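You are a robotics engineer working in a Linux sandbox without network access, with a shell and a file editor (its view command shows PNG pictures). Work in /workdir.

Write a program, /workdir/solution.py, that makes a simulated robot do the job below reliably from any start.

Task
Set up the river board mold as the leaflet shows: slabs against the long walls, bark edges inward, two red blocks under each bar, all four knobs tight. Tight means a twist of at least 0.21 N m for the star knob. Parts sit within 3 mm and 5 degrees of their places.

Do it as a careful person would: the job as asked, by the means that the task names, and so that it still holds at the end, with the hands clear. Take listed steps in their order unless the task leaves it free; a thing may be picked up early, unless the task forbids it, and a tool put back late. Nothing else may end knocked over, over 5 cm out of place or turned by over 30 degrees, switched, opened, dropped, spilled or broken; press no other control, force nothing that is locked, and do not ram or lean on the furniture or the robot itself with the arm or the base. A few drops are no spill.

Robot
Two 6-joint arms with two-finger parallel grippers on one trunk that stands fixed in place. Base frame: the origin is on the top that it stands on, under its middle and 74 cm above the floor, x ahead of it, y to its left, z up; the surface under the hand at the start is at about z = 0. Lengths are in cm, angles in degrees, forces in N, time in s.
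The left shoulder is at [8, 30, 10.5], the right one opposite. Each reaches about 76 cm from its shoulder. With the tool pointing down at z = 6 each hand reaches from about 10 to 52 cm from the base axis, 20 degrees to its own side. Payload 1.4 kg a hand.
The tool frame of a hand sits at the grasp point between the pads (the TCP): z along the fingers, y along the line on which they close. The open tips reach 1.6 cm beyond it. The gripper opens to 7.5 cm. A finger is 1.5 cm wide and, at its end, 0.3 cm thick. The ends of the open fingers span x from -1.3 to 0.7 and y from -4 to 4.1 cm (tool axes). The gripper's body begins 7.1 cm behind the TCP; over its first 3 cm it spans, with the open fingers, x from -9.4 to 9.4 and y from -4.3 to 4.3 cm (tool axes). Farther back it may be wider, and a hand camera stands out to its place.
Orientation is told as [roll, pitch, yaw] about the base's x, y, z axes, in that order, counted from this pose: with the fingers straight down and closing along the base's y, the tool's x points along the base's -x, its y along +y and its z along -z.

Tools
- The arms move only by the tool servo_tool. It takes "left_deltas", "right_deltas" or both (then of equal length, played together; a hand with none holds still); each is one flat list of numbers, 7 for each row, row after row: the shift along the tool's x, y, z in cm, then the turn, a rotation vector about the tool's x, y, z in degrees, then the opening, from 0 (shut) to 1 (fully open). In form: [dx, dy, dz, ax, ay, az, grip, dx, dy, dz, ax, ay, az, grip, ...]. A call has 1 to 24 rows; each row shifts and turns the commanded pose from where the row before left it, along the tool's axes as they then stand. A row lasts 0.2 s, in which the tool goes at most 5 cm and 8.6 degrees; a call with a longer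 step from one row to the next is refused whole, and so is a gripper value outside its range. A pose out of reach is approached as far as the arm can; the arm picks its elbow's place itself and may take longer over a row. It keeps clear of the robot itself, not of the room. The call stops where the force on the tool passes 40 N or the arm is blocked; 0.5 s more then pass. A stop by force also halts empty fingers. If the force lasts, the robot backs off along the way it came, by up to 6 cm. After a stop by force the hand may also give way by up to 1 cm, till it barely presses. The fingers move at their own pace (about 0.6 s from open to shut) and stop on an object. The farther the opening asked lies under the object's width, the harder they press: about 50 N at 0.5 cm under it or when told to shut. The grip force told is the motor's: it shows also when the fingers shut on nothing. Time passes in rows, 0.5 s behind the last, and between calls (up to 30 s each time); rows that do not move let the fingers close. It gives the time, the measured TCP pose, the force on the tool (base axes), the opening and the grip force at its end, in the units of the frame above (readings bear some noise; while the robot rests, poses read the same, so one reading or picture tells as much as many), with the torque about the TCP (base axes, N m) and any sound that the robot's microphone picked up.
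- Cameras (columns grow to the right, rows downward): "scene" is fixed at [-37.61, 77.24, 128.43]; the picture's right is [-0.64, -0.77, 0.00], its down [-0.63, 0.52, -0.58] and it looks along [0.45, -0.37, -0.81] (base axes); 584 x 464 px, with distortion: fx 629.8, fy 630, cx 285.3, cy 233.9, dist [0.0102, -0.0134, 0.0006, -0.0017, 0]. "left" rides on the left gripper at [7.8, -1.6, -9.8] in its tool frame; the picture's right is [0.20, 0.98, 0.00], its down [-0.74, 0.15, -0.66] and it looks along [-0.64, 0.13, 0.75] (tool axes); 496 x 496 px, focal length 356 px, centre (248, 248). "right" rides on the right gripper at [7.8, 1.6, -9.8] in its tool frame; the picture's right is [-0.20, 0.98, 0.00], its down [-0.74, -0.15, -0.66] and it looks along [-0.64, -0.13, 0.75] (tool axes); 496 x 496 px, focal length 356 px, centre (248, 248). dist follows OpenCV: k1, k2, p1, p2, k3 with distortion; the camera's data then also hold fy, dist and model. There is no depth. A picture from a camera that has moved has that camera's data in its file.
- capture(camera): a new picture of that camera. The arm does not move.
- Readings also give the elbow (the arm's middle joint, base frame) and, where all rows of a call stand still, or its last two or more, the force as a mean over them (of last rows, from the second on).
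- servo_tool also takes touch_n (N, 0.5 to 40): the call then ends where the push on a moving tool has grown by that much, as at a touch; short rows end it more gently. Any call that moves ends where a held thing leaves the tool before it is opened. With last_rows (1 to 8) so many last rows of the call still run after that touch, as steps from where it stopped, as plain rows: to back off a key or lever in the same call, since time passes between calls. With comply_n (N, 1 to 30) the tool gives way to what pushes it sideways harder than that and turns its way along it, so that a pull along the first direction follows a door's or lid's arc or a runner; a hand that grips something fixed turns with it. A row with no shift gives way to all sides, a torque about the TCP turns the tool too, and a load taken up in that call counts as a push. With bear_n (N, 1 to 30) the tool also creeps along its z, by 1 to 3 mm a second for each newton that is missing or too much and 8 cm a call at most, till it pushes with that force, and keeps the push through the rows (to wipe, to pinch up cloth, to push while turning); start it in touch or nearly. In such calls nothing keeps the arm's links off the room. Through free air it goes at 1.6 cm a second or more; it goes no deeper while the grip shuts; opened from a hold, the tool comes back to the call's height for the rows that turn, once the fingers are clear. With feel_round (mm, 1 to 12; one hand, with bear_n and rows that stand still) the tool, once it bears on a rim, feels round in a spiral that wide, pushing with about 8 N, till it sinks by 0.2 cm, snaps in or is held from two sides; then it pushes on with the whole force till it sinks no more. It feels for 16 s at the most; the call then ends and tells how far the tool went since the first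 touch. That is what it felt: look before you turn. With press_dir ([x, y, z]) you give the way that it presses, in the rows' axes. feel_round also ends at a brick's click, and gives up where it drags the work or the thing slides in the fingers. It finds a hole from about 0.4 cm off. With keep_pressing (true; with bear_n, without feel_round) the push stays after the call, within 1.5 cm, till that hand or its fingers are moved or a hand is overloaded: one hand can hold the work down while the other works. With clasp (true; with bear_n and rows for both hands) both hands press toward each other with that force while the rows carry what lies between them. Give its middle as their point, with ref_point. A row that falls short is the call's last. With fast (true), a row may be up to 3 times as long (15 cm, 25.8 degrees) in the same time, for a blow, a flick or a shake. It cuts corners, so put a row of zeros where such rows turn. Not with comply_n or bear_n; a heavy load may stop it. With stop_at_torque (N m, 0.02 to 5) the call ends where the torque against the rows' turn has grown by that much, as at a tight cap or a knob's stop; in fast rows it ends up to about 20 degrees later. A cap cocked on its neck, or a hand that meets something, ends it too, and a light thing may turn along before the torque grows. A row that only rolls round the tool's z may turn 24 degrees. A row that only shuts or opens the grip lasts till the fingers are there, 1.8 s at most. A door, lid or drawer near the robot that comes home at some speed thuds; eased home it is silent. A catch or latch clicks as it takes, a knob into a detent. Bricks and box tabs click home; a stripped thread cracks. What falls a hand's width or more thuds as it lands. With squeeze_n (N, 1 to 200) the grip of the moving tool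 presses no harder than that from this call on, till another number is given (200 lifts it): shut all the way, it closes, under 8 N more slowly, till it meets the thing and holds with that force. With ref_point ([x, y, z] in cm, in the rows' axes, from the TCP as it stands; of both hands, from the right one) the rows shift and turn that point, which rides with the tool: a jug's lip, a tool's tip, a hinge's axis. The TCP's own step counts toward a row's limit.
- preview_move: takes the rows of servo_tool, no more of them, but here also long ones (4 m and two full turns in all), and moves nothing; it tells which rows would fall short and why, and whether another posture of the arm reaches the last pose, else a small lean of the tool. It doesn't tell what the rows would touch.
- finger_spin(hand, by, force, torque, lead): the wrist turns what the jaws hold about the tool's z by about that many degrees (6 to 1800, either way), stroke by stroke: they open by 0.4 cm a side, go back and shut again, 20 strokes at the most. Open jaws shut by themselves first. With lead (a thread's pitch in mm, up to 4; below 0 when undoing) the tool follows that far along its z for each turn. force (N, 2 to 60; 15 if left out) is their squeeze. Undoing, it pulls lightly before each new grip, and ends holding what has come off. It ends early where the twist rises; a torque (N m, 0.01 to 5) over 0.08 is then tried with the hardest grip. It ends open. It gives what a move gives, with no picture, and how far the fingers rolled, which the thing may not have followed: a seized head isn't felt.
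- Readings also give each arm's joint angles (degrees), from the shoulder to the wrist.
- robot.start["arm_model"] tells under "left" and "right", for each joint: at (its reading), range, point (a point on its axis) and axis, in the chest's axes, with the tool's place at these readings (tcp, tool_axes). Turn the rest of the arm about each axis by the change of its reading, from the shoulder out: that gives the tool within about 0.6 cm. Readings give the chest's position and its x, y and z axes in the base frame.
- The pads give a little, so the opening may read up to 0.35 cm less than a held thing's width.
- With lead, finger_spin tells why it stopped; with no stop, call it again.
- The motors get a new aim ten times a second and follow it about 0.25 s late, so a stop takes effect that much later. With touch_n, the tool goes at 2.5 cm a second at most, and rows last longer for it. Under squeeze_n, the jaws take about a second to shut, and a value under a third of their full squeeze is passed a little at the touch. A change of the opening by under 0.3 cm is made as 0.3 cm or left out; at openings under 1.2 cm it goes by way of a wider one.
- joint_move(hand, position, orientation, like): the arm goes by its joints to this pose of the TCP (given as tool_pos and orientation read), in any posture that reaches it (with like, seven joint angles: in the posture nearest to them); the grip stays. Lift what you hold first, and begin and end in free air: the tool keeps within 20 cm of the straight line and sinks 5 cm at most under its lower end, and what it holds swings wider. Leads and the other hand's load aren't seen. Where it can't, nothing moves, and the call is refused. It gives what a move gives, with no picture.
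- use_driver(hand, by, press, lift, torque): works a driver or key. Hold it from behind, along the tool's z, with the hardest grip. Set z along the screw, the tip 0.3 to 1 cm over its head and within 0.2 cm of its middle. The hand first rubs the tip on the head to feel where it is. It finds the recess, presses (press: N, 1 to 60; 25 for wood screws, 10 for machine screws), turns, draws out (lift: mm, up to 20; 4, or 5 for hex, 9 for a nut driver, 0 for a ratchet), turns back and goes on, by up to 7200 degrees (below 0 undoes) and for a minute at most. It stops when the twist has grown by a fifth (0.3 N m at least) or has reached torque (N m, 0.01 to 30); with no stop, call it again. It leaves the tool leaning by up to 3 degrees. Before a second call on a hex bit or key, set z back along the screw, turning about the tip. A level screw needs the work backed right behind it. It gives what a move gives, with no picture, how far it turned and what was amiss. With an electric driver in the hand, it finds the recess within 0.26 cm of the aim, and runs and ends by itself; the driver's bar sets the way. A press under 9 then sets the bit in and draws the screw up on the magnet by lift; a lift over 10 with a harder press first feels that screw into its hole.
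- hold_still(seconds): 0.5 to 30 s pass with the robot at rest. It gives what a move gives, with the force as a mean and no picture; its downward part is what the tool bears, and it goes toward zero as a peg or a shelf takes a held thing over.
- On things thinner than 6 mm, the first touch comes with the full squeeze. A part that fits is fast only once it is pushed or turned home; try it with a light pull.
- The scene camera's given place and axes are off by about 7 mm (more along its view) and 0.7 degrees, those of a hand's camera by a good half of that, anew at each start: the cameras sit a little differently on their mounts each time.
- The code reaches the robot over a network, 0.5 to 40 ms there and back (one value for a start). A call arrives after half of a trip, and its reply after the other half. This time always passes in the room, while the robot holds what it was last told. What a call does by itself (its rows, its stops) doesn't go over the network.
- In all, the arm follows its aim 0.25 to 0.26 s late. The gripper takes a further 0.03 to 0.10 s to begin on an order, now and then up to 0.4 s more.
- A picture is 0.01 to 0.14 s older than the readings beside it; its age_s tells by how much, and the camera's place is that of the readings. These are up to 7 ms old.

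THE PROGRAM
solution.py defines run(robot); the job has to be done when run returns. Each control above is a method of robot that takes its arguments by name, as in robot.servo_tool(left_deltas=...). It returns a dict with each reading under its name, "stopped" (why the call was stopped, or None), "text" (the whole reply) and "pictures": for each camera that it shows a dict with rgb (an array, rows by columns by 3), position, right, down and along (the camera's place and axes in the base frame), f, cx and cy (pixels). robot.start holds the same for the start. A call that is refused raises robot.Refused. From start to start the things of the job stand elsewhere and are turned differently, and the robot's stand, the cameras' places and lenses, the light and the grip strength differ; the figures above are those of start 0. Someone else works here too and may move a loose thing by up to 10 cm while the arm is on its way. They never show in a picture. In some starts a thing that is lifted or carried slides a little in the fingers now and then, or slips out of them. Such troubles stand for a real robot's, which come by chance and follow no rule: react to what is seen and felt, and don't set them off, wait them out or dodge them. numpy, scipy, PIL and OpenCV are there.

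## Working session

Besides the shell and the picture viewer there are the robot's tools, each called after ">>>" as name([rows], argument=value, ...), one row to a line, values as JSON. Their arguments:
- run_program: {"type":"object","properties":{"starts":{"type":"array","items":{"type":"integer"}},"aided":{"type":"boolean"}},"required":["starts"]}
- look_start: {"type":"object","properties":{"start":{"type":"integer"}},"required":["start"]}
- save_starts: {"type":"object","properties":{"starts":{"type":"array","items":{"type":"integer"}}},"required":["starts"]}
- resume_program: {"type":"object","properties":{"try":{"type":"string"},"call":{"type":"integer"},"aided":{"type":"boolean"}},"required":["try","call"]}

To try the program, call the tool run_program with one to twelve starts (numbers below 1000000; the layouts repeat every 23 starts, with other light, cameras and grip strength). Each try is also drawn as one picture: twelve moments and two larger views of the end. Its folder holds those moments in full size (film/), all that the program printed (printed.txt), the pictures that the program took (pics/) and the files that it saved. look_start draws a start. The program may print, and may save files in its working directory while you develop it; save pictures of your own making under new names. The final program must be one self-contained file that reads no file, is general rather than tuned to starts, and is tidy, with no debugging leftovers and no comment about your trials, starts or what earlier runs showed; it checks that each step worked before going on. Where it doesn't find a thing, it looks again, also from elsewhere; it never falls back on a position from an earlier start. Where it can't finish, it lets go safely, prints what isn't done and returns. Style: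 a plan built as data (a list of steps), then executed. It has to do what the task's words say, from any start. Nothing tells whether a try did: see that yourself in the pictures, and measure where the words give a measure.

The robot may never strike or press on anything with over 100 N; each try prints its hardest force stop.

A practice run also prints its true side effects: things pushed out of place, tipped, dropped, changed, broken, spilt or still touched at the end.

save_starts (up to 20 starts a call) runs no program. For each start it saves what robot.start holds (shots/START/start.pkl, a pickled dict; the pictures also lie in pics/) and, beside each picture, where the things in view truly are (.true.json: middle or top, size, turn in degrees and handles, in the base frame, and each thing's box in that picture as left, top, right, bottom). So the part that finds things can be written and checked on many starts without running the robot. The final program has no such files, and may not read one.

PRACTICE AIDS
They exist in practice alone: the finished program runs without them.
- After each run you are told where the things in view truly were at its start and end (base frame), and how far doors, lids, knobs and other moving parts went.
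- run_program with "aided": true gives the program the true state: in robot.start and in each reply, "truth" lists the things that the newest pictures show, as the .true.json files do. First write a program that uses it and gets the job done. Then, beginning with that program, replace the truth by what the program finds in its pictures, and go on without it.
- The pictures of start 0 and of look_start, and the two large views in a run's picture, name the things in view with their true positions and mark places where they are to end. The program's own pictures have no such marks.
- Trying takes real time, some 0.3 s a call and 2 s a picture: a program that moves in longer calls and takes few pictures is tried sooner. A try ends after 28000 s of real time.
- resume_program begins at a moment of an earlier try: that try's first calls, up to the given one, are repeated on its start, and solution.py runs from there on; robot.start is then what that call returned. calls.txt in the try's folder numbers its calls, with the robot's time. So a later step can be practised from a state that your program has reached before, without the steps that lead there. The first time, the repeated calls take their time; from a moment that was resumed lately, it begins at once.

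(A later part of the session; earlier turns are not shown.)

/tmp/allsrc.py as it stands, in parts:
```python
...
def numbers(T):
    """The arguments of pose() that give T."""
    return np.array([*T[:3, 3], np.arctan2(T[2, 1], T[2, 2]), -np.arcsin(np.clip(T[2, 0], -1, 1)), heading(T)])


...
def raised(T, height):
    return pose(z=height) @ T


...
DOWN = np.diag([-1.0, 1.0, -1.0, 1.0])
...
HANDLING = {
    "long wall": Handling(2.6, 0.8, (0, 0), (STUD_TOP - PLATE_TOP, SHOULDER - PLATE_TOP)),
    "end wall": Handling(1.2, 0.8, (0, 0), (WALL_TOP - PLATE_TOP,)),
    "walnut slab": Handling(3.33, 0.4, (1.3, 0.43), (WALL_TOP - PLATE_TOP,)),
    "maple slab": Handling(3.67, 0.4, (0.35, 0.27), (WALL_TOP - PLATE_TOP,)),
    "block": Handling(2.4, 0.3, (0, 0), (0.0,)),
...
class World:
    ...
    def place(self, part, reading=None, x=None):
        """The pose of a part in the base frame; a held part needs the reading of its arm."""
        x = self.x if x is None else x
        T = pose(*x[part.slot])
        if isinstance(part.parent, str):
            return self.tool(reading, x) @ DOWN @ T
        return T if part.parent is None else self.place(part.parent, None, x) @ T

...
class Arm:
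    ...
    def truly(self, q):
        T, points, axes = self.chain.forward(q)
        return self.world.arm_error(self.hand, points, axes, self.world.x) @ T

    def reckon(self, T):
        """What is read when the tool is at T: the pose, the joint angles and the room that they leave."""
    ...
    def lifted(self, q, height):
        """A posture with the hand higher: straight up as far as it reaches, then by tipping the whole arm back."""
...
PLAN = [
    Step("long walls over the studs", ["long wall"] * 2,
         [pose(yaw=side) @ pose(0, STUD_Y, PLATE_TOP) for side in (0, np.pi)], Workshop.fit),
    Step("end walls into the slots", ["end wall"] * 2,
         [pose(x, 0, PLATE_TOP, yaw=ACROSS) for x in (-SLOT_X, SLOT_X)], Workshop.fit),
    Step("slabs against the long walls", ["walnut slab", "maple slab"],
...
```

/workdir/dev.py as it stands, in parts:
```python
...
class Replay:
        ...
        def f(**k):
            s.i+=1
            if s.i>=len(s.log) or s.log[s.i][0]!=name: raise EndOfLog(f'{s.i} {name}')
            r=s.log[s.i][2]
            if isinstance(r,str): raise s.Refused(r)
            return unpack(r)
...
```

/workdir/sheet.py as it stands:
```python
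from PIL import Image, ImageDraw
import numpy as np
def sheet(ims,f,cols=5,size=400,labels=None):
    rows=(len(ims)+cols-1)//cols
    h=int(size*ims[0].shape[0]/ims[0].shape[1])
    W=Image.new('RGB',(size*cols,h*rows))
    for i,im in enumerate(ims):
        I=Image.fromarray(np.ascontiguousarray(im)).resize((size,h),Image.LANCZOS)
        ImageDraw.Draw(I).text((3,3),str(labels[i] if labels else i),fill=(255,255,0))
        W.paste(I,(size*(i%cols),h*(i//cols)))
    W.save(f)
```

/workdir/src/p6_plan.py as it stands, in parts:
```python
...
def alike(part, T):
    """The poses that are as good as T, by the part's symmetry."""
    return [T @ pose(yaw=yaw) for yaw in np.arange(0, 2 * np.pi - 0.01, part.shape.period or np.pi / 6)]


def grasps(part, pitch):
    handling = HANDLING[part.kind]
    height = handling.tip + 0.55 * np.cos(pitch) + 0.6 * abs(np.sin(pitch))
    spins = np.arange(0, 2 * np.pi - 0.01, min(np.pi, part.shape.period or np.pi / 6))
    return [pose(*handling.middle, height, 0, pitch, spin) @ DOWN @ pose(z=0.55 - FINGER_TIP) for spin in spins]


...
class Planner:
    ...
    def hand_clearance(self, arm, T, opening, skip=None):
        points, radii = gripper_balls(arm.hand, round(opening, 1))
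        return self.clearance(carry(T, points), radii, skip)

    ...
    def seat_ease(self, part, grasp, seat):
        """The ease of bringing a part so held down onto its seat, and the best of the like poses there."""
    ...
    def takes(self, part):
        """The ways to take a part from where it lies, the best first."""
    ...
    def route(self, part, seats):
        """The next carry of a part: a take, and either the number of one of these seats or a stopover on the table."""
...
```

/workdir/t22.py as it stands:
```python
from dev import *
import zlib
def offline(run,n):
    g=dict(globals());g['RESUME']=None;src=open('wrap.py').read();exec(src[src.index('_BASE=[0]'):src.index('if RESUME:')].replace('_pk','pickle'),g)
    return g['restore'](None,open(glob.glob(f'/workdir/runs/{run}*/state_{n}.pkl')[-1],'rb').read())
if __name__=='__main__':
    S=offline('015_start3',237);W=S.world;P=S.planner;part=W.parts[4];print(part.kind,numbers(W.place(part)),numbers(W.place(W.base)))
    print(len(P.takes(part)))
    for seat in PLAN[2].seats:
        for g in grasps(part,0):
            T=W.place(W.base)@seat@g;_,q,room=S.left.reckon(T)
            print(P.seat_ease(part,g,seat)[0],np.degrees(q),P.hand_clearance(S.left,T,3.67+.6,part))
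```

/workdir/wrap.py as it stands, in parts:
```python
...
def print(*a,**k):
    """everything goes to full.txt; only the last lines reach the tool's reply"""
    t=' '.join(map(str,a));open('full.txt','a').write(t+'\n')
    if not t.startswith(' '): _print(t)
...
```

```bash
cd /workdir && cat lg.sh; grep -v "pic \|follow\|settle" runs/017_start1/full.txt | cut -c1-170 | tail -32; tail -22 runs/017_start1/calls.txt | cut -c1-200; for s in 0 2 3 4 5; do echo == $s; grep "held\| pick" runs/017_start$s/full.txt | awk '/pick/{printf "\n%s %s:",$2,$3} /held/{gsub(/[][]/," ");printf " %s/%s",$4,$6}' ; echo; done
```

```text
#!/bin/sh
# lg.sh RUN : condensed log
grep -v 'follow\|settle\|\[pic\|^  File\|^    [~a-z^]' runs/$1*/full.txt | awk '!/^   held/ || prev ~ /^ pick/ {print} {prev=$0}' | cut -c1-${2:-110}
  align [ 0.09 -1.17 -0.01] [0.09 1.43 0.07]
   held [-0.11  0.02 -2.48 -0.2  11.66 -0.22] 1.1
  align [-1.15 -0.18 -0.51] [1.15 0.31 0.88]
  sink 2.10 [ 2.32  0.23 24.29] [ 2.33  0.3  24.9 ] [0.1 0.  0.1]
  sink 1.53 [ 2.31  0.38 18.4 ] [ 2.31  0.47 18.91] [ 1.   0.8 -0.3]
  sink -0.55 [ 2.2   0.75 -0.68] [2.21 0.9  1.31] [-0.6 -0.5  1.7]
 INSPECT end wall [-0.35  0.41  0.01] [0.36 0.43 0.71]
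 == checkpoint 138  t=274
 pick end wall left [40.   66.96  0.14] moved 0.86 0.2
   held [-0.71  0.01 -2.43 -0.28 11.78 -0.04] 1.1
   held [-0.71  0.03 -2.42 -0.09 12.01 -0.08] 1.1
   held [-0.73  0.01 -2.41 -0.09 12.28 -0.08] 1.1
  align [ 0.93 -1.52 -1.45] [0.93 1.53 1.45]
   held [-0.71  0.02 -2.44 -0.11 12.11 -0.18] 1.1
  align [-0.1   0.35 -0.46] [0.1  0.48 0.5 ]
  sink 2.10 [ 0.94 -0.09 22.84] [ 0.94  0.24 23.24] [ 0.4 -0.1  1. ]
  sink -0.55 [ 1.95  0.09 -0.5 ] [1.96 0.37 1.36] [0.4 0.5 1.9]
 INSPECT end wall [ 1.01 -0.73  0.09] [1.02 1.26 0.39]
 == checkpoint 160  t=314
 pick walnut slab left [32.19  9.2  -3.14] moved 0.07 0.1
   held [   1.4     0.38   -3.23    0.12    0.84 -182.89] 3.5
h(arm, q))
    ~~~~~~~~~^^^^^^^^^^^^^^^^^^^^^^^^^^^
  File "solution.py", line 819, in swing
    self.go([self.chain.forward(q)[0] for q in self.joint_path(postures)[1:]])
    ~~~~~~~^^^^^^^^^^^^^^^^^^^^^^^^^^^^^^^^^^^^^^^^^^^^^^^^^^^^^^^^^^^^^^^^^^^
  File "solution.py", line 816, in go
    raise Trouble(f"the {self.hand} arm was stopped: {stop}")
<run_path>.Trouble: the left arm was stopped: stopped in row 1 (left hand): the held thing left the tool; the commanded pose is now the measured one

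calls 170 pics 49 real 475 robot 435

148 297.3 s servo_tool
149 297.4 s capture
150 300.6 s servo_tool
151 303.5 s servo_tool
152 303.6 s capture
153 306.7 s servo_tool
154 306.7 s capture
155 309.0 s servo_tool
156 311.3 s servo_tool
157 312.2 s servo_tool
158 313.1 s servo_tool
159 314.4 s servo_tool
160 314.4 s capture
161 317.0 s servo_tool
162 317.0 s capture
163 318.2 s servo_tool
164 321.1 s servo_tool
165 324.0 s servo_tool
166 325.1 s servo_tool
167 325.8 s servo_tool
168 325.9 s capture
169 326.7 s servo_tool
== 0

long wall: -4.17/-0.76 -4.21/-0.78 -4.2/-0.97 -4.2/-1.02 -4.21/-1.
long wall: -2.23/-0.22 -2.2/-0.21
long wall: -2.42/0.37 -2.4/0.27 -2.4/0.34 -2.43/0.52 -2.44/0.43
end wall: -2.36/-0.44 -2.44/-0.54 -2.52/-0.16 -2.6/0.22 -2.6/0.51
end wall:
end wall: -2.54/30.5 -2.54/30.57
end wall: -2.49/-0.61 -2.69/-0.4 -2.77/-0.18 -2.79/-0.04 -2.83/0.18
maple slab: -2.3/1.26 -2.34/1.12 -2.29/1.23
walnut slab: -1.94/-0.49 -1.96/-0.36
walnut slab: -1.9/-0.15 -1.87/-0.15 -1.85/-0.19 -1.87/-0.14
block left: -2.03/-0.92 -1.99/-1.2 -2./-1.44 -2./-1.57 -2.02/-1.87
block left: -2.01/-2.11 -2.04/-2.32 -2.05/-2.43 -2.08/-2.45
block left: -2.12/-0.26 -2.09/0.05 -2.08/-0.51
block left:
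block right: -2.02/14.04 -1.98/14.26
block left: -1.98/3.36 -2.04/3.47 -2.04/-0.7
bar left: -1.8/-0.64 -1.83/-0.08 -1.82/-0.06 -1.82/0.04
bar left: -2.17/-12.16 -2.22/-12.05 -2.17/-12.15 -2.16/-12.85
knob left: -2.36/-1.16 -2.72/-3.15 -2.7/-3.4
== 2

long wall: -2.27/0.25 -2.28/0.26 -2.25/0.17 -2.23/0.21
long wall: -2.32/0. -2.34/0.
long wall: -2.35/-0.21 -2.37/-0.36 -2.38/-0.31 -2.4/-0.34 -2.4/-0.29
end wall: -2.49/1.11 -2.56/0.92 -2.58/1. -2.58/1.03 -2.59/1.18 -2.6/1.26 -2.59/1.29 -2.61/1.38 -2.61/1.53 -2.59/1.5 -2.61/1.45
end wall: -2.23/22.69 -2.48/21.51 -2.62/20.8 -2.69/21.37 -2.74/20.78
maple slab: -1.71/0.44 cannot/seated slab/be
== 3

long wall: -2.19/0.98 -2.19/1. -2.17/1.02 -2.18/1.08 -2.18/1.16
long wall: -2.2/0.78 -2.18/0.82
long wall: -2.43/0.32 -2.39/0.23 -2.41/0.16 -2.4/0.09
end wall: -2.39/0.65 -2.6/0.39 -2.68/0.42 -2.74/0.57
end wall: -2.31/-12.81 -2.67/-11.3 -2.79/-11.46 -2.84/-11.7 -2.86/-11.89 -2.86/-11.88
walnut slab: -1.78/-0.16 -1.8/-0.23 -1.79/-0.15 -1.8/-0.19
maple slab: -1.84/-0.1 -1.84/-0.18 -1.83/-0.26 -1.83/-0.28
block left: -2.02/-1.7 -2.08/-1.74 -2.09/-1.77
block left: -1.92/2.46 -1.91/3.05 -1.97/-1.65 -1.97/-2.2 -2.02/-2.28
block left: -1.92/23.97 -1.99/24.14 -1.93/23.83 -1.94/23.92
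block right: -1.94/-1.38 -1.97/-1.65
block left: -1.96/2.89 -2.04/3.33 -2.06/3.75
bar left: -1.71/-0.27 -1.79/-1.02 -1.79/-0.94
bar left: -1.81/-0.54 -2.04/-0.45 -2.09/-0.16 -2.11/-0.06 -2.14/0.01 -2.12/0.03 -2.13/0. -2.14/-0.14 -2.15/-0.31 -2.1/0.89
knob left: -1.75/0. -2.56/-8.03 -2.57/-8.04 -2.58/-8.18
== 4

long wall: -2.29/-0.17 -2.33/-0.11 -2.34/-0.2 -2.35/-0.22 -2.35/-0.12
long wall: -2.29/0.13 -2.31/0.01 -2.29/-0.05 -2.29/0.1
end wall: -2.2/-1.3 -2.23/-1.56 -2.23/-1.65 -2.22/-1.77 -2.21/-1.61
end wall: -2.44/29.82 -2.45/29.85
end wall: -2.27/-0.9 -2.28/-1.04 -2.27/-0.99 -2.28/-1.05 -2.28/-1.1
walnut slab: -1.79/0.13 -1.77/0.48 -1.8/0.33
maple slab: -1.85/0.1 -1.81/0.23 -1.78/0.18 -1.83/0.21
block left: -1.98/3.51 -1.94/4.23 -1.89/4.02 -1.83/3.97
block left: -2.07/-1.38 -2.08/-1.43 -2.08/-1.51
block left: -2.01/3.35 -1.98/3.3 -1.99/3.54
== 5

long wall: -2.24/-0.22 -2.25/-0.16 -2.23/-0.19 -2.2/-0.15 -2.2/-0.28
long wall: -2.33/0.14 -2.35/-0.09 -2.34/-0.19 -2.32/-0.09
end wall: -2.21/-0.5 -2.22/-0.6 -2.22/-0.57 -2.21/-0.57 -2.23/-0.53
end wall: -2.91/31.14 -2.94/31.29
end wall: -2.29/0.03 -2.33/-0.24 -2.31/-0.35 -2.31/-0.33 -2.3/-0.32
walnut slab: -1.82/0.46 -1.82/0.54 -1.81/0.54
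maple slab: -1.87/-0.43 -1.9/-0.47 -1.88/-0.47
block left: -1.92/3.01 -1.97/3.07 -1.93/3.19
block left: -1.87/-2.25 -1.87/-2.75 -1.85/-2.96 -1.84/-3.14
block left: -1.94/23.2 cannot/seated cannot/seated
```

```bash
cd /workdir && for s in 0 3; do echo == $s; grep -v "pic \|follow" runs/017_start$s/full.txt | awk '/pick block/{f=1} /pick bar/{f=0} f' | cut -c1-130 | head -64; done
```

```text
== 0
 pick block left [12.04  0.64  0.02] moved 0.21 0.9
   settle [-0.01 -0.97  0.07] [-0.18  0.18  0.05]
   held [ 0.11  0.1  -2.03 -0.08 -0.92 60.  ] 2.22
   held [ 0.16  0.08 -1.99  0.02 -1.2  60.  ] 2.22
   settle [-1.36  0.38  1.17] [ 0.11  0.05 -0.12]
   settle [ 0.64  0.28 -0.43] [0.04 0.17 0.09]
   held [ 0.19  0.07 -2.   -0.33 -1.44 60.  ] 2.22
  align [-0.05 -1.16 -0.56] [0.05 1.16 0.56]
   settle [ 1.03  0.8  -0.39] [ 0.07 -0.11  0.01]
   settle [-1.37 -0.9  -0.09] [-0.19  0.07  0.01]
   held [ 0.18  0.07 -2.   -0.25 -1.57 60.  ] 2.22
  align [ 0.28  1.68 -0.31] [0.28 1.68 0.31]
   settle [-0.1   0.54  0.42] [ 0.07 -0.07  0.04]
   held [ 0.2   0.04 -2.02 -0.27 -1.87 60.  ] 2.22
  align [ 0.81 -0.46  0.43] [0.81 0.46 0.43]
  sink -0.25 [-0.79 -1.78 -0.08] [0.79 1.78 0.08] [-0.1 -0.9  0. ]
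 INSPECT block [-1.76  0.83 -0.82] [1.76 0.83 0.82]
 == checkpoint 268  t=494
 pick block left [19.97 -2.61 -0.  ] moved 0.12 0.1
   settle [ 0.61 -1.14  0.36] [-0.19  0.05  0.02]
   held [ 0.22  0.08 -2.01 -0.06 -2.11  0.  ] 2.22
   held [ 0.27  0.07 -2.04  0.03 -2.32  0.  ] 2.22
   settle [-0.33  0.37 -0.52] [ 0.05  0.26 -0.26]
   held [ 0.28  0.07 -2.05  0.03 -2.43  0.  ] 2.22
  align [ 1.01  0.41 -0.88] [1.01 0.41 0.88]
   settle [-0.41 -0.43  0.58] [ 0.03 -0.21  0.1 ]
   held [ 0.3   0.06 -2.08  0.09 -2.45  0.01] 2.22
  align [-0.36  0.33  0.56] [0.36 0.33 0.56]
  sink -0.25 [ 1.39 -1.18 -0.61] [1.39 1.18 0.61] [-1.7  0.8  0.1]
 INSPECT block [-1.41 -1.87 -1.13] [1.41 1.87 1.13]
 == checkpoint 287  t=524
 pick block left [ 38.09 -15.06  -0.  ] moved 0.42 0.1
   settle [ 1.99 -0.51  6.73] [-0.51 -0.24  0.2 ]
   settle [ 0.99 -1.21  1.23] [-0.39 -0.07  0.13]
   held [-0.44  0.05 -2.12 20.44 -0.26 89.95] 2.2
   held [-0.33  0.05 -2.09 19.89  0.05 90.  ] 2.2
   settle [-0.45  1.38 -1.73] [ 0.71  0.48 -0.2 ]
   settle [-0.55 -0.72  0.47] [-0.03  0.13 -0.13]
   held [-0.32  0.06 -2.08 19.59 -0.51 89.93] 2.2
  align [ 0.51 -0.08  0.35] [0.51 0.08 0.35]
  sink -0.25 [ 0.09  0.13 -2.91] [0.09 0.13 2.91] [-1.  -0.4  0. ]
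 INSPECT block [-0.19  4.31 -2.33] [0.19 4.31 2.33]
 == checkpoint 307  t=566
 pick block left [49.78 -6.28 -0.02] moved 0.43 1.0
 pick block right [49.82 -6.23 -0.02] moved 0.06 0.1
   settle [ 0.03 -1.33  2.23] [-0.07 -0.17  0.06]
   settle [1.93 0.47 2.23] [ 0.12 -0.38 -0.01]
   held [-0.32 -0.06 -2.02 -0.68 14.04  0.16] 2.22
   held [-0.33 -0.05 -1.98 -1.02 14.26  0.24] 2.22
   settle [-1.92  1.77 -4.15] [-0.01  0.59 -0.03]
 set down [39.12  6.05  0.16  0.01  0.   -0.  ]
 pick block left [38.71  6.23 -0.  ] moved 0.45 0.1
   settle [1.6  0.42 0.3 ] [-0.26 -0.16  0.21]
   settle [0.1  0.42 0.5 ] [ 0.15 -0.12  0.11]
   held [ 0.14  0.08 -1.98 -0.79  3.36  0.03] 2.22
   held [ 0.17  0.05 -2.04 -0.69  3.47  0.02] 2.22
   settle [-0.31  0.06 -0.24] [ 0.2   0.08 -0.22]
   held [ 0.21  0.04 -2.04 -0.32 -0.7   0.06] 2.22
  align [ 0.91  0.18 -0.25] [0.91 0.18 0.25]
  sink -0.25 [-0.66 -0.81  0.69] [0.66 0.81 0.69] [-0.8  0.1  0.6]
 INSPECT block [-1.3   0.07 -1.2 ] [1.3  0.07 1.2 ]
 == checkpoint 346  t=646
== 3
 pick block left [14.57  0.22  0.02] moved 0.12 0.6
   settle [ 1.45 -1.71  0.24] [-0.28 -0.06  0.06]
   settle [ 0.95 -1.41  0.44] [-0.32 -0.2   0.36]
   held [  0.22   0.09  -2.02   0.44  -1.7  -29.99] 2.22
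   held [  0.22   0.04  -2.08   0.62  -1.74 -29.99] 2.22
   settle [1.5  1.5  2.11] [ 0.75 -0.11 -0.26]
   settle [0.2  0.   0.51] [-0.07  0.    0.06]
   held [  0.24   0.01  -2.09   0.62  -1.77 -29.99] 2.22
  align [-0.36 -0.11  0.24] [0.36 0.11 0.24]
  sink -0.25 [-1.43  1.1  -1.56] [1.43 1.1  1.56] [-0.6  1.1  0.6]
 INSPECT block [-2.98 -0.69 -0.52] [2.98 0.69 0.52]
 == checkpoint 240  t=459
 pick block left [18.14 -6.98  0.  ] moved 0.08 0.1
   settle [-0.71 -0.45  0.68] [-0.28  0.3   0.21]
   held [ 0.18  0.08 -1.92 -0.48  2.46  0.01] 2.22
   held [ 0.28  0.08 -1.91 -0.49  3.05  0.02] 2.22
   settle [ 1.16 -0.9  -0.1 ] [ 0.41  0.13 -0.26]
   settle [-0.24  0.    0.1 ] [-0.08  0.07 -0.06]
   held [ 0.34  0.06 -1.97 -0.07 -1.65  0.03] 2.22
  align [ 1.09  0.26 -0.23] [1.09 0.26 0.23]
   settle [ 0.08  0.4  -0.18] [-0.06 -0.05  0.12]
   held [ 0.35  0.08 -1.97  0.11 -2.2   0.04] 2.22
  align [ 1.35 -0.12 -0.24] [1.35 0.12 0.24]
   settle [-0.05 -0.36 -0.4 ] [ 0.05  0.06 -0.13]
   held [ 0.36  0.07 -2.02  0.28 -2.28  0.06] 2.22
  align [-0.3   0.03 -0.8 ] [0.3  0.03 0.8 ]
  sink -0.25 [ 0.17  0.6  -0.84] [0.17 0.6  0.84] [-0.1  0.7  0.2]
 INSPECT block [-5.72 -0.32 -0.  ] [5.72 0.32 0.  ]
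 == checkpoint 263  t=498
 pick block left [ 38.23 -13.4    0.  ] moved 0.33 0.1
   settle [ 1.95 -0.19  7.08] [-0.48 -0.37  0.12]
   settle [ 1.15 -1.49  0.98] [-0.2  -0.37 -0.06]
   held [-0.49  0.08 -1.92 -0.48 23.97  0.19] 2.2
   held [-0.5   0.04 -1.99 -0.44 24.14  0.17] 2.2
   settle [-1.35  1.54 -2.53] [0.5  0.67 0.04]
   settle [-0.05  0.04 -0.63] [ 0.26  0.09 -0.03]
   held [-0.47  0.01 -1.93 -0.44 23.83  0.18] 2.2
  align [-1.46 -0.1  -0.51] [1.46 0.1  0.51]
   settle [0.24 0.12 0.19] [ 0.02 -0.04  0.02]
   held [-0.49 -0.01 -1.94 -0.41 23.92  0.17] 2.2
  align [-0.07  0.05  0.23] [0.07 0.05 0.23]
  sink -0.25 [ 0.71 -0.11 -0.64] [0.71 0.11 0.64] [ 1.  -0.2  0.3]
 INSPECT block [ 0.51 -0.02 -2.96] [0.51 0.02 2.96]
 == checkpoint 285  t=537
 pick block right [ 44.86 -15.31   0.01] moved 0.52 0.2
   settle [0.33 0.7  1.58] [ 0.   -0.04  0.06]
   held [ 0.19 -0.1  -1.94  0.43 -1.38  0.01] 2.21
   held [ 0.17 -0.13 -1.97  0.55 -1.65  0.01] 2.21
   settle [ 0.62 -0.62 -1.38] [0.02 0.16 0.03]
 set down [28.19  5.63  0.02  0.01 -0.    0.  ]
 pick block left [27.75  5.77  0.  ] moved 0.47 0.0
   settle [ 0.83 -0.82  0.34] [-0.19 -0.09  0.17]
   held [ 0.04  0.09 -1.96 -0.58  2.89  0.02] 2.21
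   held [ 0.06  0.03 -2.04 -0.38  3.33 -0.  ] 2.21
   settle [-0.11  0.01  0.25] [ 0.2   0.23 -0.04]
   held [ 0.04  0.03 -2.06 -0.4   3.75 -0.  ] 2.21
  align [-0.43 -0.25  0.05] [0.43 0.25 0.05]
  sink -0.25 [-0.05  0.41 -1.96] [0.05 0.41 1.96] [ 2.5 -0.3  2.5]
 INSPECT block [-0.87 -0.49 -1.18] [0.87 0.49 1.18]
 == checkpoint 319  t=602
```

```bash
cd /workdir && cat t25.py rp.py dev.py; grep -n "pic \|INSPECT block\|sink -0.25" runs/017_start3/full.txt | grep -B1 -A0 "INSPECT block\|sink -0.25" ; grep -B5 "INSPECT block" runs/017_start3/full.txt | grep pic
```

```text
from dev import *
from rp import *
def knob(s,b,c6=.14,hole=.41):
    a=np.arange(36)*np.pi/18;r=s*(1.525+c6*np.cos(6*a)+.025*np.cos(12*a));sh=Shape([Prism(np.c_[r*np.cos(a),r*np.sin(a)],b,1.9)],[ring(hole,count=12)],np.pi/3);return sh
def resid(W,v,p):
    S=W.sight(v,[p]);st,off=v.edges(S,3);j=(st*np.exp(-.5*(off/1.5)**2)).argmax(1);r=np.arange(len(j));return np.mean(st[r,j]*np.exp(-.5*(off[r,j]/.6)**2))
for kind,opts in (('knob',[(s,b) for s in (.97,.985,1,1.015,1.03) for b in (.7,)]+[(1,b) for b in (.55,.62,.78,.85)]),('block',[(s,h) for s in (.97,.985,1,1.015,1.03) for h in (1.2,)])):
  res={o:[] for o in opts}
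  for r in ('017_start0','017_start3','017_start4','017_start5'):
    L,S=shots(r)
    for s in S[15:]:
        W,v=build(L,s);c=W.tool(v.reading)[:3,3]
        ps=[p for p in W.parts if p.kind==kind and p.known and p.parent is None and np.linalg.norm(W.place(p)[:3,3]-c)<(12 if kind=='knob' else 7)]
        for p in ps:
            if len(W.sight(v,[p]).pixels)<30: continue
            x,P=W.x.copy(),W.P.copy();row=[]
            for o in opts:
                W.x=x.copy();W.x[p.slot[2]]=0;W.P=0*P;W.loosen(p.slot,[.2,.2,0,0,0,.05])
                p.shape=knob(*o) if kind=='knob' else Shape([Prism(ring(1.2*o[0],count=28),0,o[1])],period=0)
                W.match(v,[p],0);res[o].append(resid(W,v,p))
  for o in opts: print(kind,o,'%.3f'%np.mean(res[o]),np.array(res[o])[:16])
"""usage: rp.py RUN i j k : overlays of pictures i j k (numbers among the captures) using the logged estimate"""
from dev import *
import zlib
def shots(run):
    L=load(run);st=unpack(L[0][2]);out=[]
    f=glob.glob(f'/workdir/runs/{run}*/views.pkl')[-1]
    return L,pickle.load(open(f,'rb'))
def build(L,snap):
    i,hand,x,P,parts,rd=snap
    W=World(KIT);W.x=x;W.P=P.astype(float)
    for p,(a,k) in zip(W.parts,parts): p.parent=W.parts[a] if isinstance(a,int) else a;p.known=k
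    r=Reading.__new__(Reading);vars(r).update(rd)
    v=View(unpack(L[i][2])['pictures'][hand],r);x0=W.x.copy();P0=W.P.copy();W.open(v);W.x=x0;W.P=P0
    return W,v
if __name__=='__main__':
    L,S=shots(sys.argv[1]);print(len(S),[(k,s[0]) for k,s in enumerate(S)] if len(sys.argv)<3 else '')
    ims=[];ks=[int(a) for a in sys.argv[2:]]
    for k in ks: W,v=build(L,S[k]);ims.append(overlay(W,v))
    if ims: sheet(ims,'view/a.png',cols=min(3,len(ims)),size=992 if len(ims)==1 else 800 if len(ims)==2 else 620,labels=ks)
import sys,pickle,glob,time,json
import numpy as np
np.set_printoptions(precision=2,suppress=True,linewidth=220)
_src=''.join(open(f).read() for f in sorted(glob.glob('/workdir/src/p*.py')))
open('/tmp/allsrc.py','w').write(_src)
exec(compile(_src,'/tmp/allsrc.py','exec'))
from sheet import sheet
def overlay(W,view,parts=None,s=2):
    im=cv2.resize(view.rgb,None,fx=s,fy=s,interpolation=cv2.INTER_CUBIC)
    m=cv2.resize(view.clear,None,fx=s,fy=s)==0; im[m]=(im[m]*0.8+[0,0,40]).astype('uint8')
    parts=parts if parts is not None else W.in_view(view)
    if parts:
        S=W.sight(view,parts)
        if len(S.pixels):
            st,off=view.edges(S,4)
            ok=((st>0.25)&(np.abs(off)<1.3)).any(1)
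            for p,o in zip(S.pixels,ok): cv2.circle(im,tuple(int(v*16) for v in (p+0.5)*s-0.5),12*s//2+4,(0,255,0) if o else (255,0,255),-1,cv2.LINE_AA,4)
    return im
def truth_pose(t):
    n=t['name'];x,y,z=t['centre'];a=rad(t['yaw'])
    k={'mold base':'base','long white wall':'long wall','yellow end wall':'end wall','clamp bar':'bar','dark walnut slab':'walnut slab','pale maple slab':'maple slab','red block':'block','star knob':'knob'}.get(n)
    if k in('end wall','bar'): a+=np.pi/2
    if k=='knob': a+=np.pi/6
    return k,pose(x,y,t['foot_top_z'][0],0,0,a)

def unpack(r):
    if isinstance(r,dict) and r.get('pictures'): r=dict(r,pictures={k:dict(p,rgb=cv2.imdecode(p['rgb'],1)) for k,p in r['pictures'].items()})
    return r
def load(run): return pickle.load(open(glob.glob(f'/workdir/runs/{run}*/log.pkl')[-1],'rb'))
class EndOfLog(BaseException): pass
class Replay:
    class Refused(Exception): pass
    def __init__(s,run,strict=True): s.log=load(run);s.start=unpack(s.log[0][2]);s.i=0;s.strict=strict
    def __getattr__(s,name):
        def f(**k):
            s.i+=1
            if s.i>=len(s.log) or s.log[s.i][0]!=name: raise EndOfLog(f'{s.i} {name}')
            r=s.log[s.i][2]
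            if isinstance(r,str): raise s.Refused(r)
            return unpack(r)
        return f
def views_of(run):
    L=load(run);st=unpack(L[0][2]);K={h:Chain(st,h) for h in('left','right')};last=st;V=[]
    for n,k,r in L[1:]:
        if n=='capture':
            h=k['camera'];V.append(View(unpack(r)['pictures'][h],Reading(last,h,K[h]) if h in K else None))
        elif isinstance(r,dict) and 'left_tool_pos' in r: last=r
    return st,V
def truths(s):
    T={}
    for f in glob.glob(f'/workdir/shots/{s%23}/pics/*.true.json'):
        for t in json.load(open(f))['things']: T[(t['name'],tuple(t['centre']))]=t
    return [a for a in map(truth_pose,T.values()) if a[0]]
def checkpoint(*a): pass
297:    [pic 60]
303:  sink -0.25 [-1.43  1.1  -1.56] [1.43 1.1  1.56] [-0.6  1.1  0.6]
304:    [pic 61]
308: INSPECT block [-2.98 -0.69 -0.52] [2.98 0.69 0.52]
--
337:    [pic 67]
342:  sink -0.25 [ 0.17  0.6  -0.84] [0.17 0.6  0.84] [-0.1  0.7  0.2]
343:    [pic 68]
347: INSPECT block [-5.72 -0.32 -0.  ] [5.72 0.32 0.  ]
--
371:    [pic 73]
377:  sink -0.25 [ 0.71 -0.11 -0.64] [0.71 0.11 0.64] [ 1.  -0.2  0.3]
378:    [pic 74]
382: INSPECT block [ 0.51 -0.02 -2.96] [0.51 0.02 2.96]
--
409:    [pic 81]
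415:  sink -0.25 [-0.05  0.41 -1.96] [0.05 0.41 1.96] [ 2.5 -0.3  2.5]
416:    [pic 82]
420: INSPECT block [-0.87 -0.49 -1.18] [0.87 0.49 1.18]
    [pic 61]
    [pic 68]
    [pic 74]
    [pic 82]
```

```bash
cd /workdir && python3 rp.py 017_start3 67 68 73 74
```

```text
105 
```

View /workdir/view/a.png

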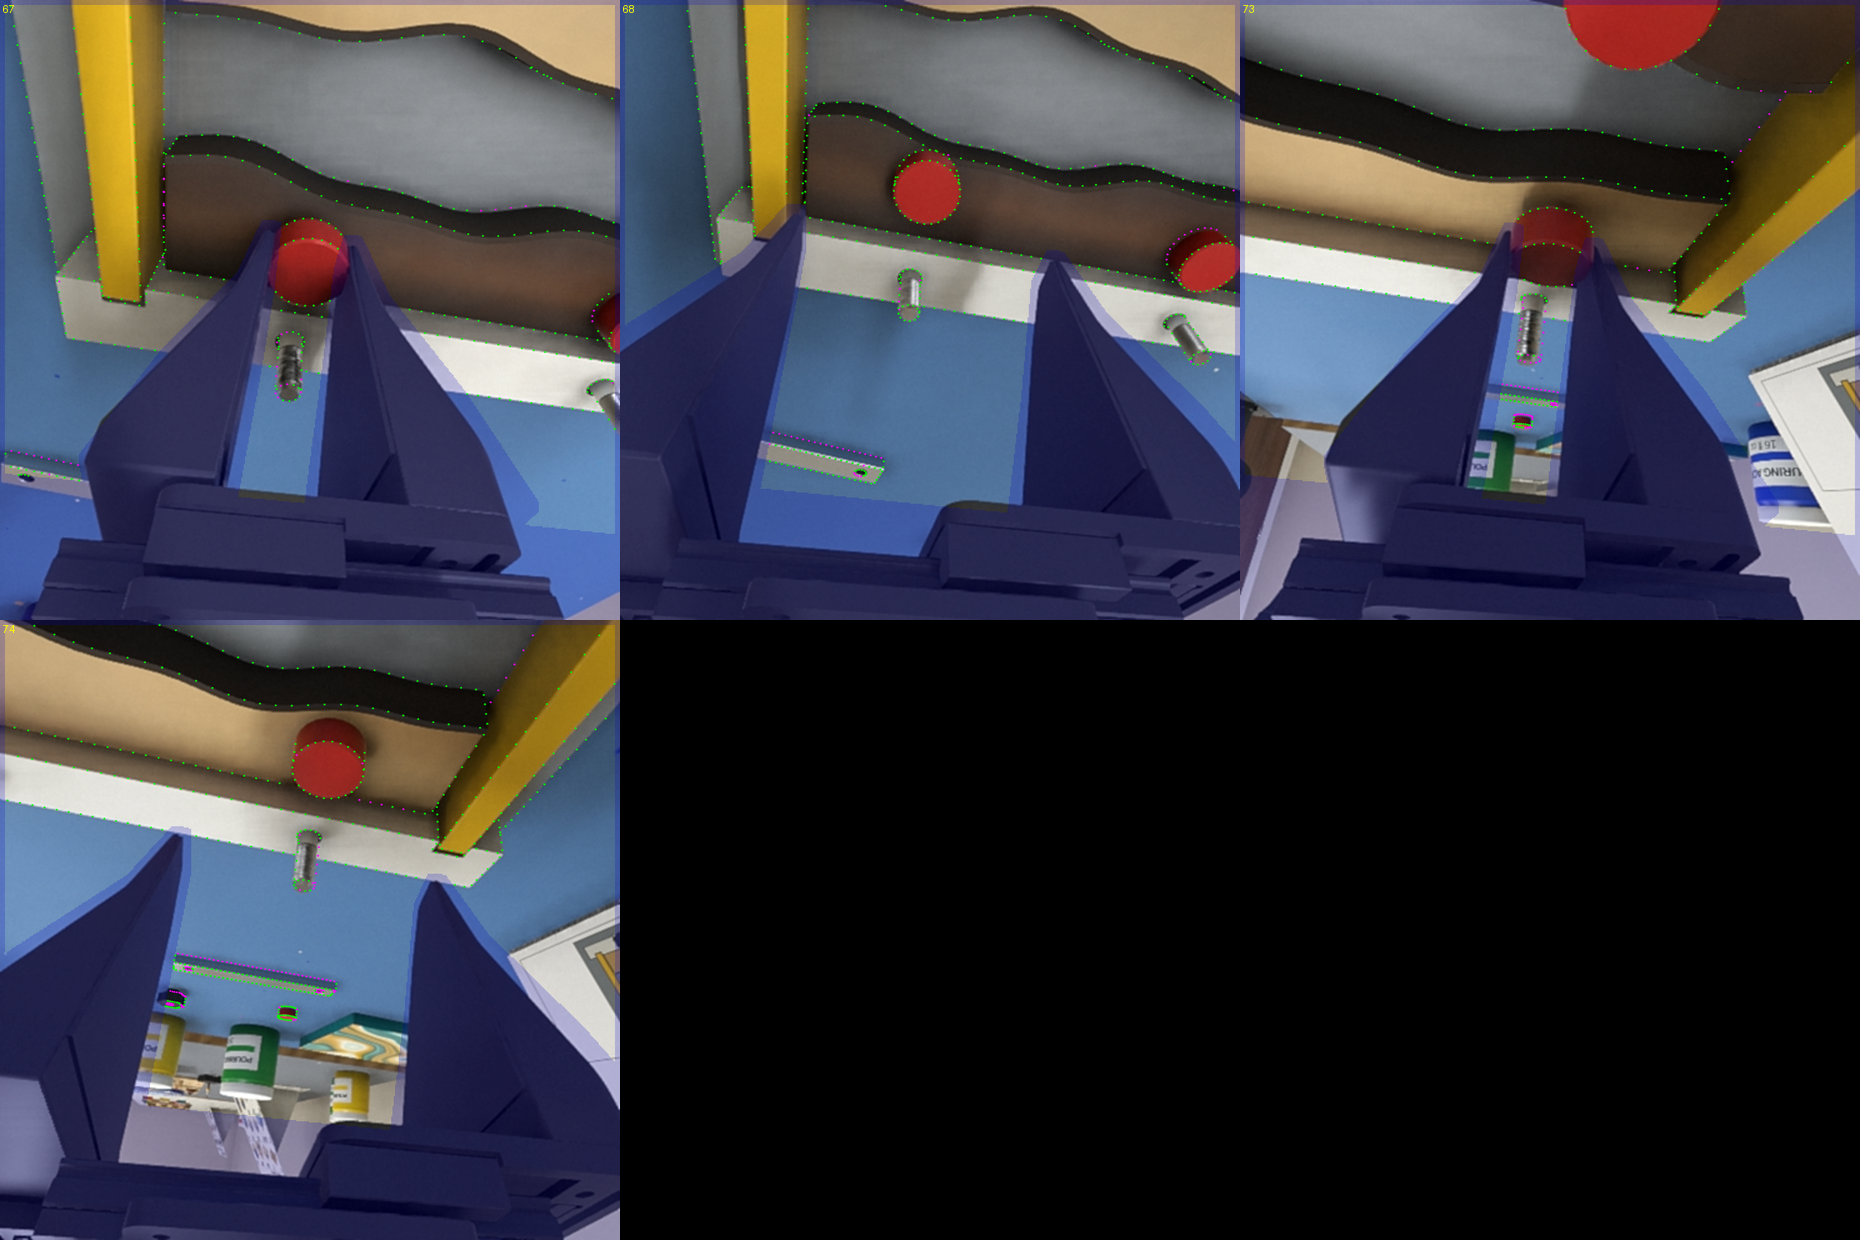

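```bash
cd /workdir && ls runs/017_start2/state* runs/017_start4/state* runs/017_start5/state* | tr '\n' ' '; cat > t26.py <<'E'
from t22 import *
def last(r): return max(int(f.split('_')[-1][:-4]) for f in glob.glob(f'runs/{r}/state_*.pkl'))
def why(S,T,op,part,lift=0):
    arm=S.left;_,q,room=arm.reckon(T)
    return np.degrees(q),'room %.1f'%np.degrees(room),'gap %.2f %.2f'%tuple(S.planner.hand_clearance(arm,at,op,part) for at in (T,arm.truly(arm.lifted(q,3)))),'hover %.1f'%np.degrees(arm.reckon(raised(T,lift))[2])
for r,k,kind in (('017_start2',2,'maple slab'),('017_start4',3,'block'),('017_start5',3,'block')):
    S=offline(r,last(r));W=S.world;P=S.planner
    print(r,'base',numbers(W.place(W.base)))
    parts=[p for p in W.parts if p.kind in PLAN[k].kinds];free=[s for i,s in enumerate(PLAN[k].seats) if all(p.seat!=i for p in parts)]
    part=min((p for p in parts if p.seat is None),key=lambda part: np.linalg.norm(W.place(part)[:2, 3] - S.left.chain.foot))
    print(part.kind,numbers(W.place(part)),len(P.takes(part)))
    try:
        take,i,st=P.route(part,free);print('route',take.arm.hand,np.degrees(numbers(take.grasp@DOWN)[3:]),i,st is None)
    except Trouble as e: print(e);take=None
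    g=take.grasp if take else grasps(part,0)[0]
    for seat in free:
        print(' seat',numbers(seat),P.seat_ease(part,g,seat)[0])
        for goal in alike(part,seat): print('   ',*why(S,W.place(W.base)@goal@g,HANDLING[part.kind].width+.6,part,HANDLING[part.kind].ledges[0]+.7))
E
python3 t26.py
```

```text
runs/017_start2/state_101.pkl runs/017_start2/state_154.pkl runs/017_start2/state_178.pkl runs/017_start2/state_37.pkl runs/017_start2/state_60.pkl runs/017_start4/state_117.pkl runs/017_start4/state_157.pkl runs/017_start4/state_183.pkl runs/017_start4/state_211.pkl runs/017_start4/state_230.pkl runs/017_start4/state_249.pkl runs/017_start4/state_267.pkl runs/017_start4/state_37.pkl runs/017_start4/state_66.pkl runs/017_start4/state_93.pkl runs/017_start5/state_122.pkl runs/017_start5/state_162.pkl runs/017_start5/state_187.pkl runs/017_start5/state_213.pkl runs/017_start5/state_231.pkl runs/017_start5/state_253.pkl runs/017_start5/state_37.pkl runs/017_start5/state_71.pkl runs/017_start5/state_97.pkl 017_start2 base [27.95 33.69 -0.    0.    0.    0.04]
maple slab [23.13  3.69  0.01 -0.    0.    0.04] 11
route left [ 0. -0.  0.] 0 True
 seat [ 0.    2.25  2.2   0.   -0.    0.  ] 1.2552904673641425
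    [-12.32   3.11 120.21  55.15  90.71  -9.32] room 32.9 gap 0.38 0.77 hover 24.2
 seat [-0.   -2.25  2.2   0.   -0.    3.14] 0
    [ -3.17 -19.57 139.9   59.71  90.   179.01] room -61.0 gap 0.40 0.99 hover -61.0
017_start4 base [30.71 31.25 -0.   -0.    0.    1.5 ]
block [ 41.3  -11.56  -0.     0.    -0.    -0.  ] 47
no way to carry the block was found
 seat [-6.   3.9  4.   0.   0.   0. ] 0
    [  0.3  -12.36 130.05  57.96  88.17  85.91] room 30.0 gap -0.12 0.87 hover 28.3
    [  1.6  -17.42 133.7   59.67  88.11 117.21] room 0.8 gap -0.24 0.56 hover 0.8
    [  6.6  -21.87 137.33  64.49  89.91 152.62] room -34.6 gap -0.23 -0.32 hover -34.6
    [  14.33  -22.75  137.84   64.85   89.92 -169.65] room -51.7 gap 0.17 0.22 hover -51.7
    [  20.49  -19.53  135.1    60.5    87.23 -133.9 ] room -15.9 gap -0.22 0.60 hover -15.9
    [  23.58  -14.85  131.92   58.72   87.09 -100.81] room 17.2 gap -0.24 0.52 hover 17.2
    [ 23.15  -9.79 128.04  57.27  87.12 -71.25] room 30.7 gap -0.13 0.84 hover 29.0
    [ 20.18  -5.66 124.51  56.44  87.26 -44.21] room 31.6 gap -0.20 0.76 hover 29.9
    [ 15.75  -3.17 122.23  56.11  87.46 -18.65] room 31.9 gap 0.16 1.20 hover 30.2
    [ 10.72  -2.67 121.75  56.06  87.7    6.32] room 31.9 gap 0.17 1.97 hover 30.3
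    [  5.9   -4.22 123.2   56.25  87.92  31.5 ] room 31.8 gap 0.17 1.22 hover 30.1
    [  2.1   -7.63 126.22  56.81  88.09  57.7 ] room 31.2 gap -0.19 0.79 hover 29.5
017_start5 base [33.04 31.23 -0.01 -0.    0.    1.62]
block [ 33.59 -15.35  -0.     0.    -0.    -0.  ] 45
route left [  0. -22.   0.] 0 True
 seat [-6.  -3.9  4.   0.   0.   0. ] 1.168324103833308
    [ 12.57  13.94 102.99  68.46 109.19 104.29] room 13.7 gap 0.02 0.84 hover 13.7
    [ 11.64  18.98  96.96  79.79 105.55 136.45] room -18.5 gap -0.06 0.59 hover -18.5
    [  9.75  21.95  93.38  85.7   96.51 163.6 ] room -45.6 gap 0.22 1.18 hover -45.6
    [   7.55   22.31   92.94   86.4    86.2  -170.54] room -52.5 gap 0.26 1.57 hover -52.5
    [   5.52   20.02   95.71   81.86   76.61 -143.92] room -25.9 gap 0.22 1.01 hover -25.9
    [   3.93   15.42  101.16   71.76   67.84 -117.1 ] room 0.9 gap -0.06 0.43 hover 0.9
    [  3.6    9.48 108.29  58.89  66.1  -85.38] room 29.1 gap 0.02 0.87 hover 27.5
    [  4.52   3.99 114.97  46.46  70.61 -52.89] room 41.5 gap -0.02 0.82 hover 39.9
    [  6.55   0.64 119.12  38.68  80.34 -21.6 ] room 49.3 gap 0.25 1.17 hover 47.7
    [  9.12   0.23 119.64  37.67  92.38   8.73] room 50.3 gap 0.25 1.66 hover 48.7
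    [ 11.36   2.85 116.42  43.69 103.1   39.67] room 44.3 gap 0.25 1.15 hover 42.7
    [ 12.6    7.91 110.24  55.21 109.25  72.02] room 32.8 gap -0.02 0.79 hover 31.2
 seat [6.  3.9 4.  0.  0.  0. ] 1.1459977628037483
    [-11.26  -7.53 125.58  57.69 109.9   78.6 ] room 30.3 gap -0.07 0.85 hover 28.6
    [-11.62  -1.25 119.95  68.84 108.6  110.5 ] room 7.5 gap -0.11 0.80 hover 7.5
    [-13.19   3.55 115.75  77.74 104.08 141.58] room -23.6 gap 0.22 1.01 hover -23.6
    [-15.76   6.06 113.45  81.94  94.86 167.81] room -49.8 gap 0.21 1.54 hover -49.8
    [ -18.6     6.02  113.48   81.87   84.77 -166.94] room -48.9 gap 0.21 1.01 hover -48.9
    [ -21.14    3.43  115.86   77.52   75.61 -140.64] room -22.6 gap -0.11 0.62 hover -22.6
    [ -22.94   -1.53  120.13   68.49   67.51 -113.79] room 4.2 gap -0.06 0.82 hover 4.2
    [-23.22  -7.83 125.76  57.36  66.41 -81.97] room 30.6 gap -0.15 0.74 hover 29.0
    [-21.8  -13.67 131.    46.93  71.65 -49.2 ] room 41.1 gap 0.21 1.14 hover 39.3
    [-18.91 -17.1  134.07  40.87  82.1  -17.38] room 40.9 gap 0.21 1.70 hover 42.3
    [-15.43 -17.02 134.02  40.94  94.5   13.78] room 41.0 gap 0.22 1.14 hover 42.4
    [-12.59 -13.45 130.87  47.15 104.84  45.71] room 40.8 gap -0.15 0.77 hover 39.1
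```

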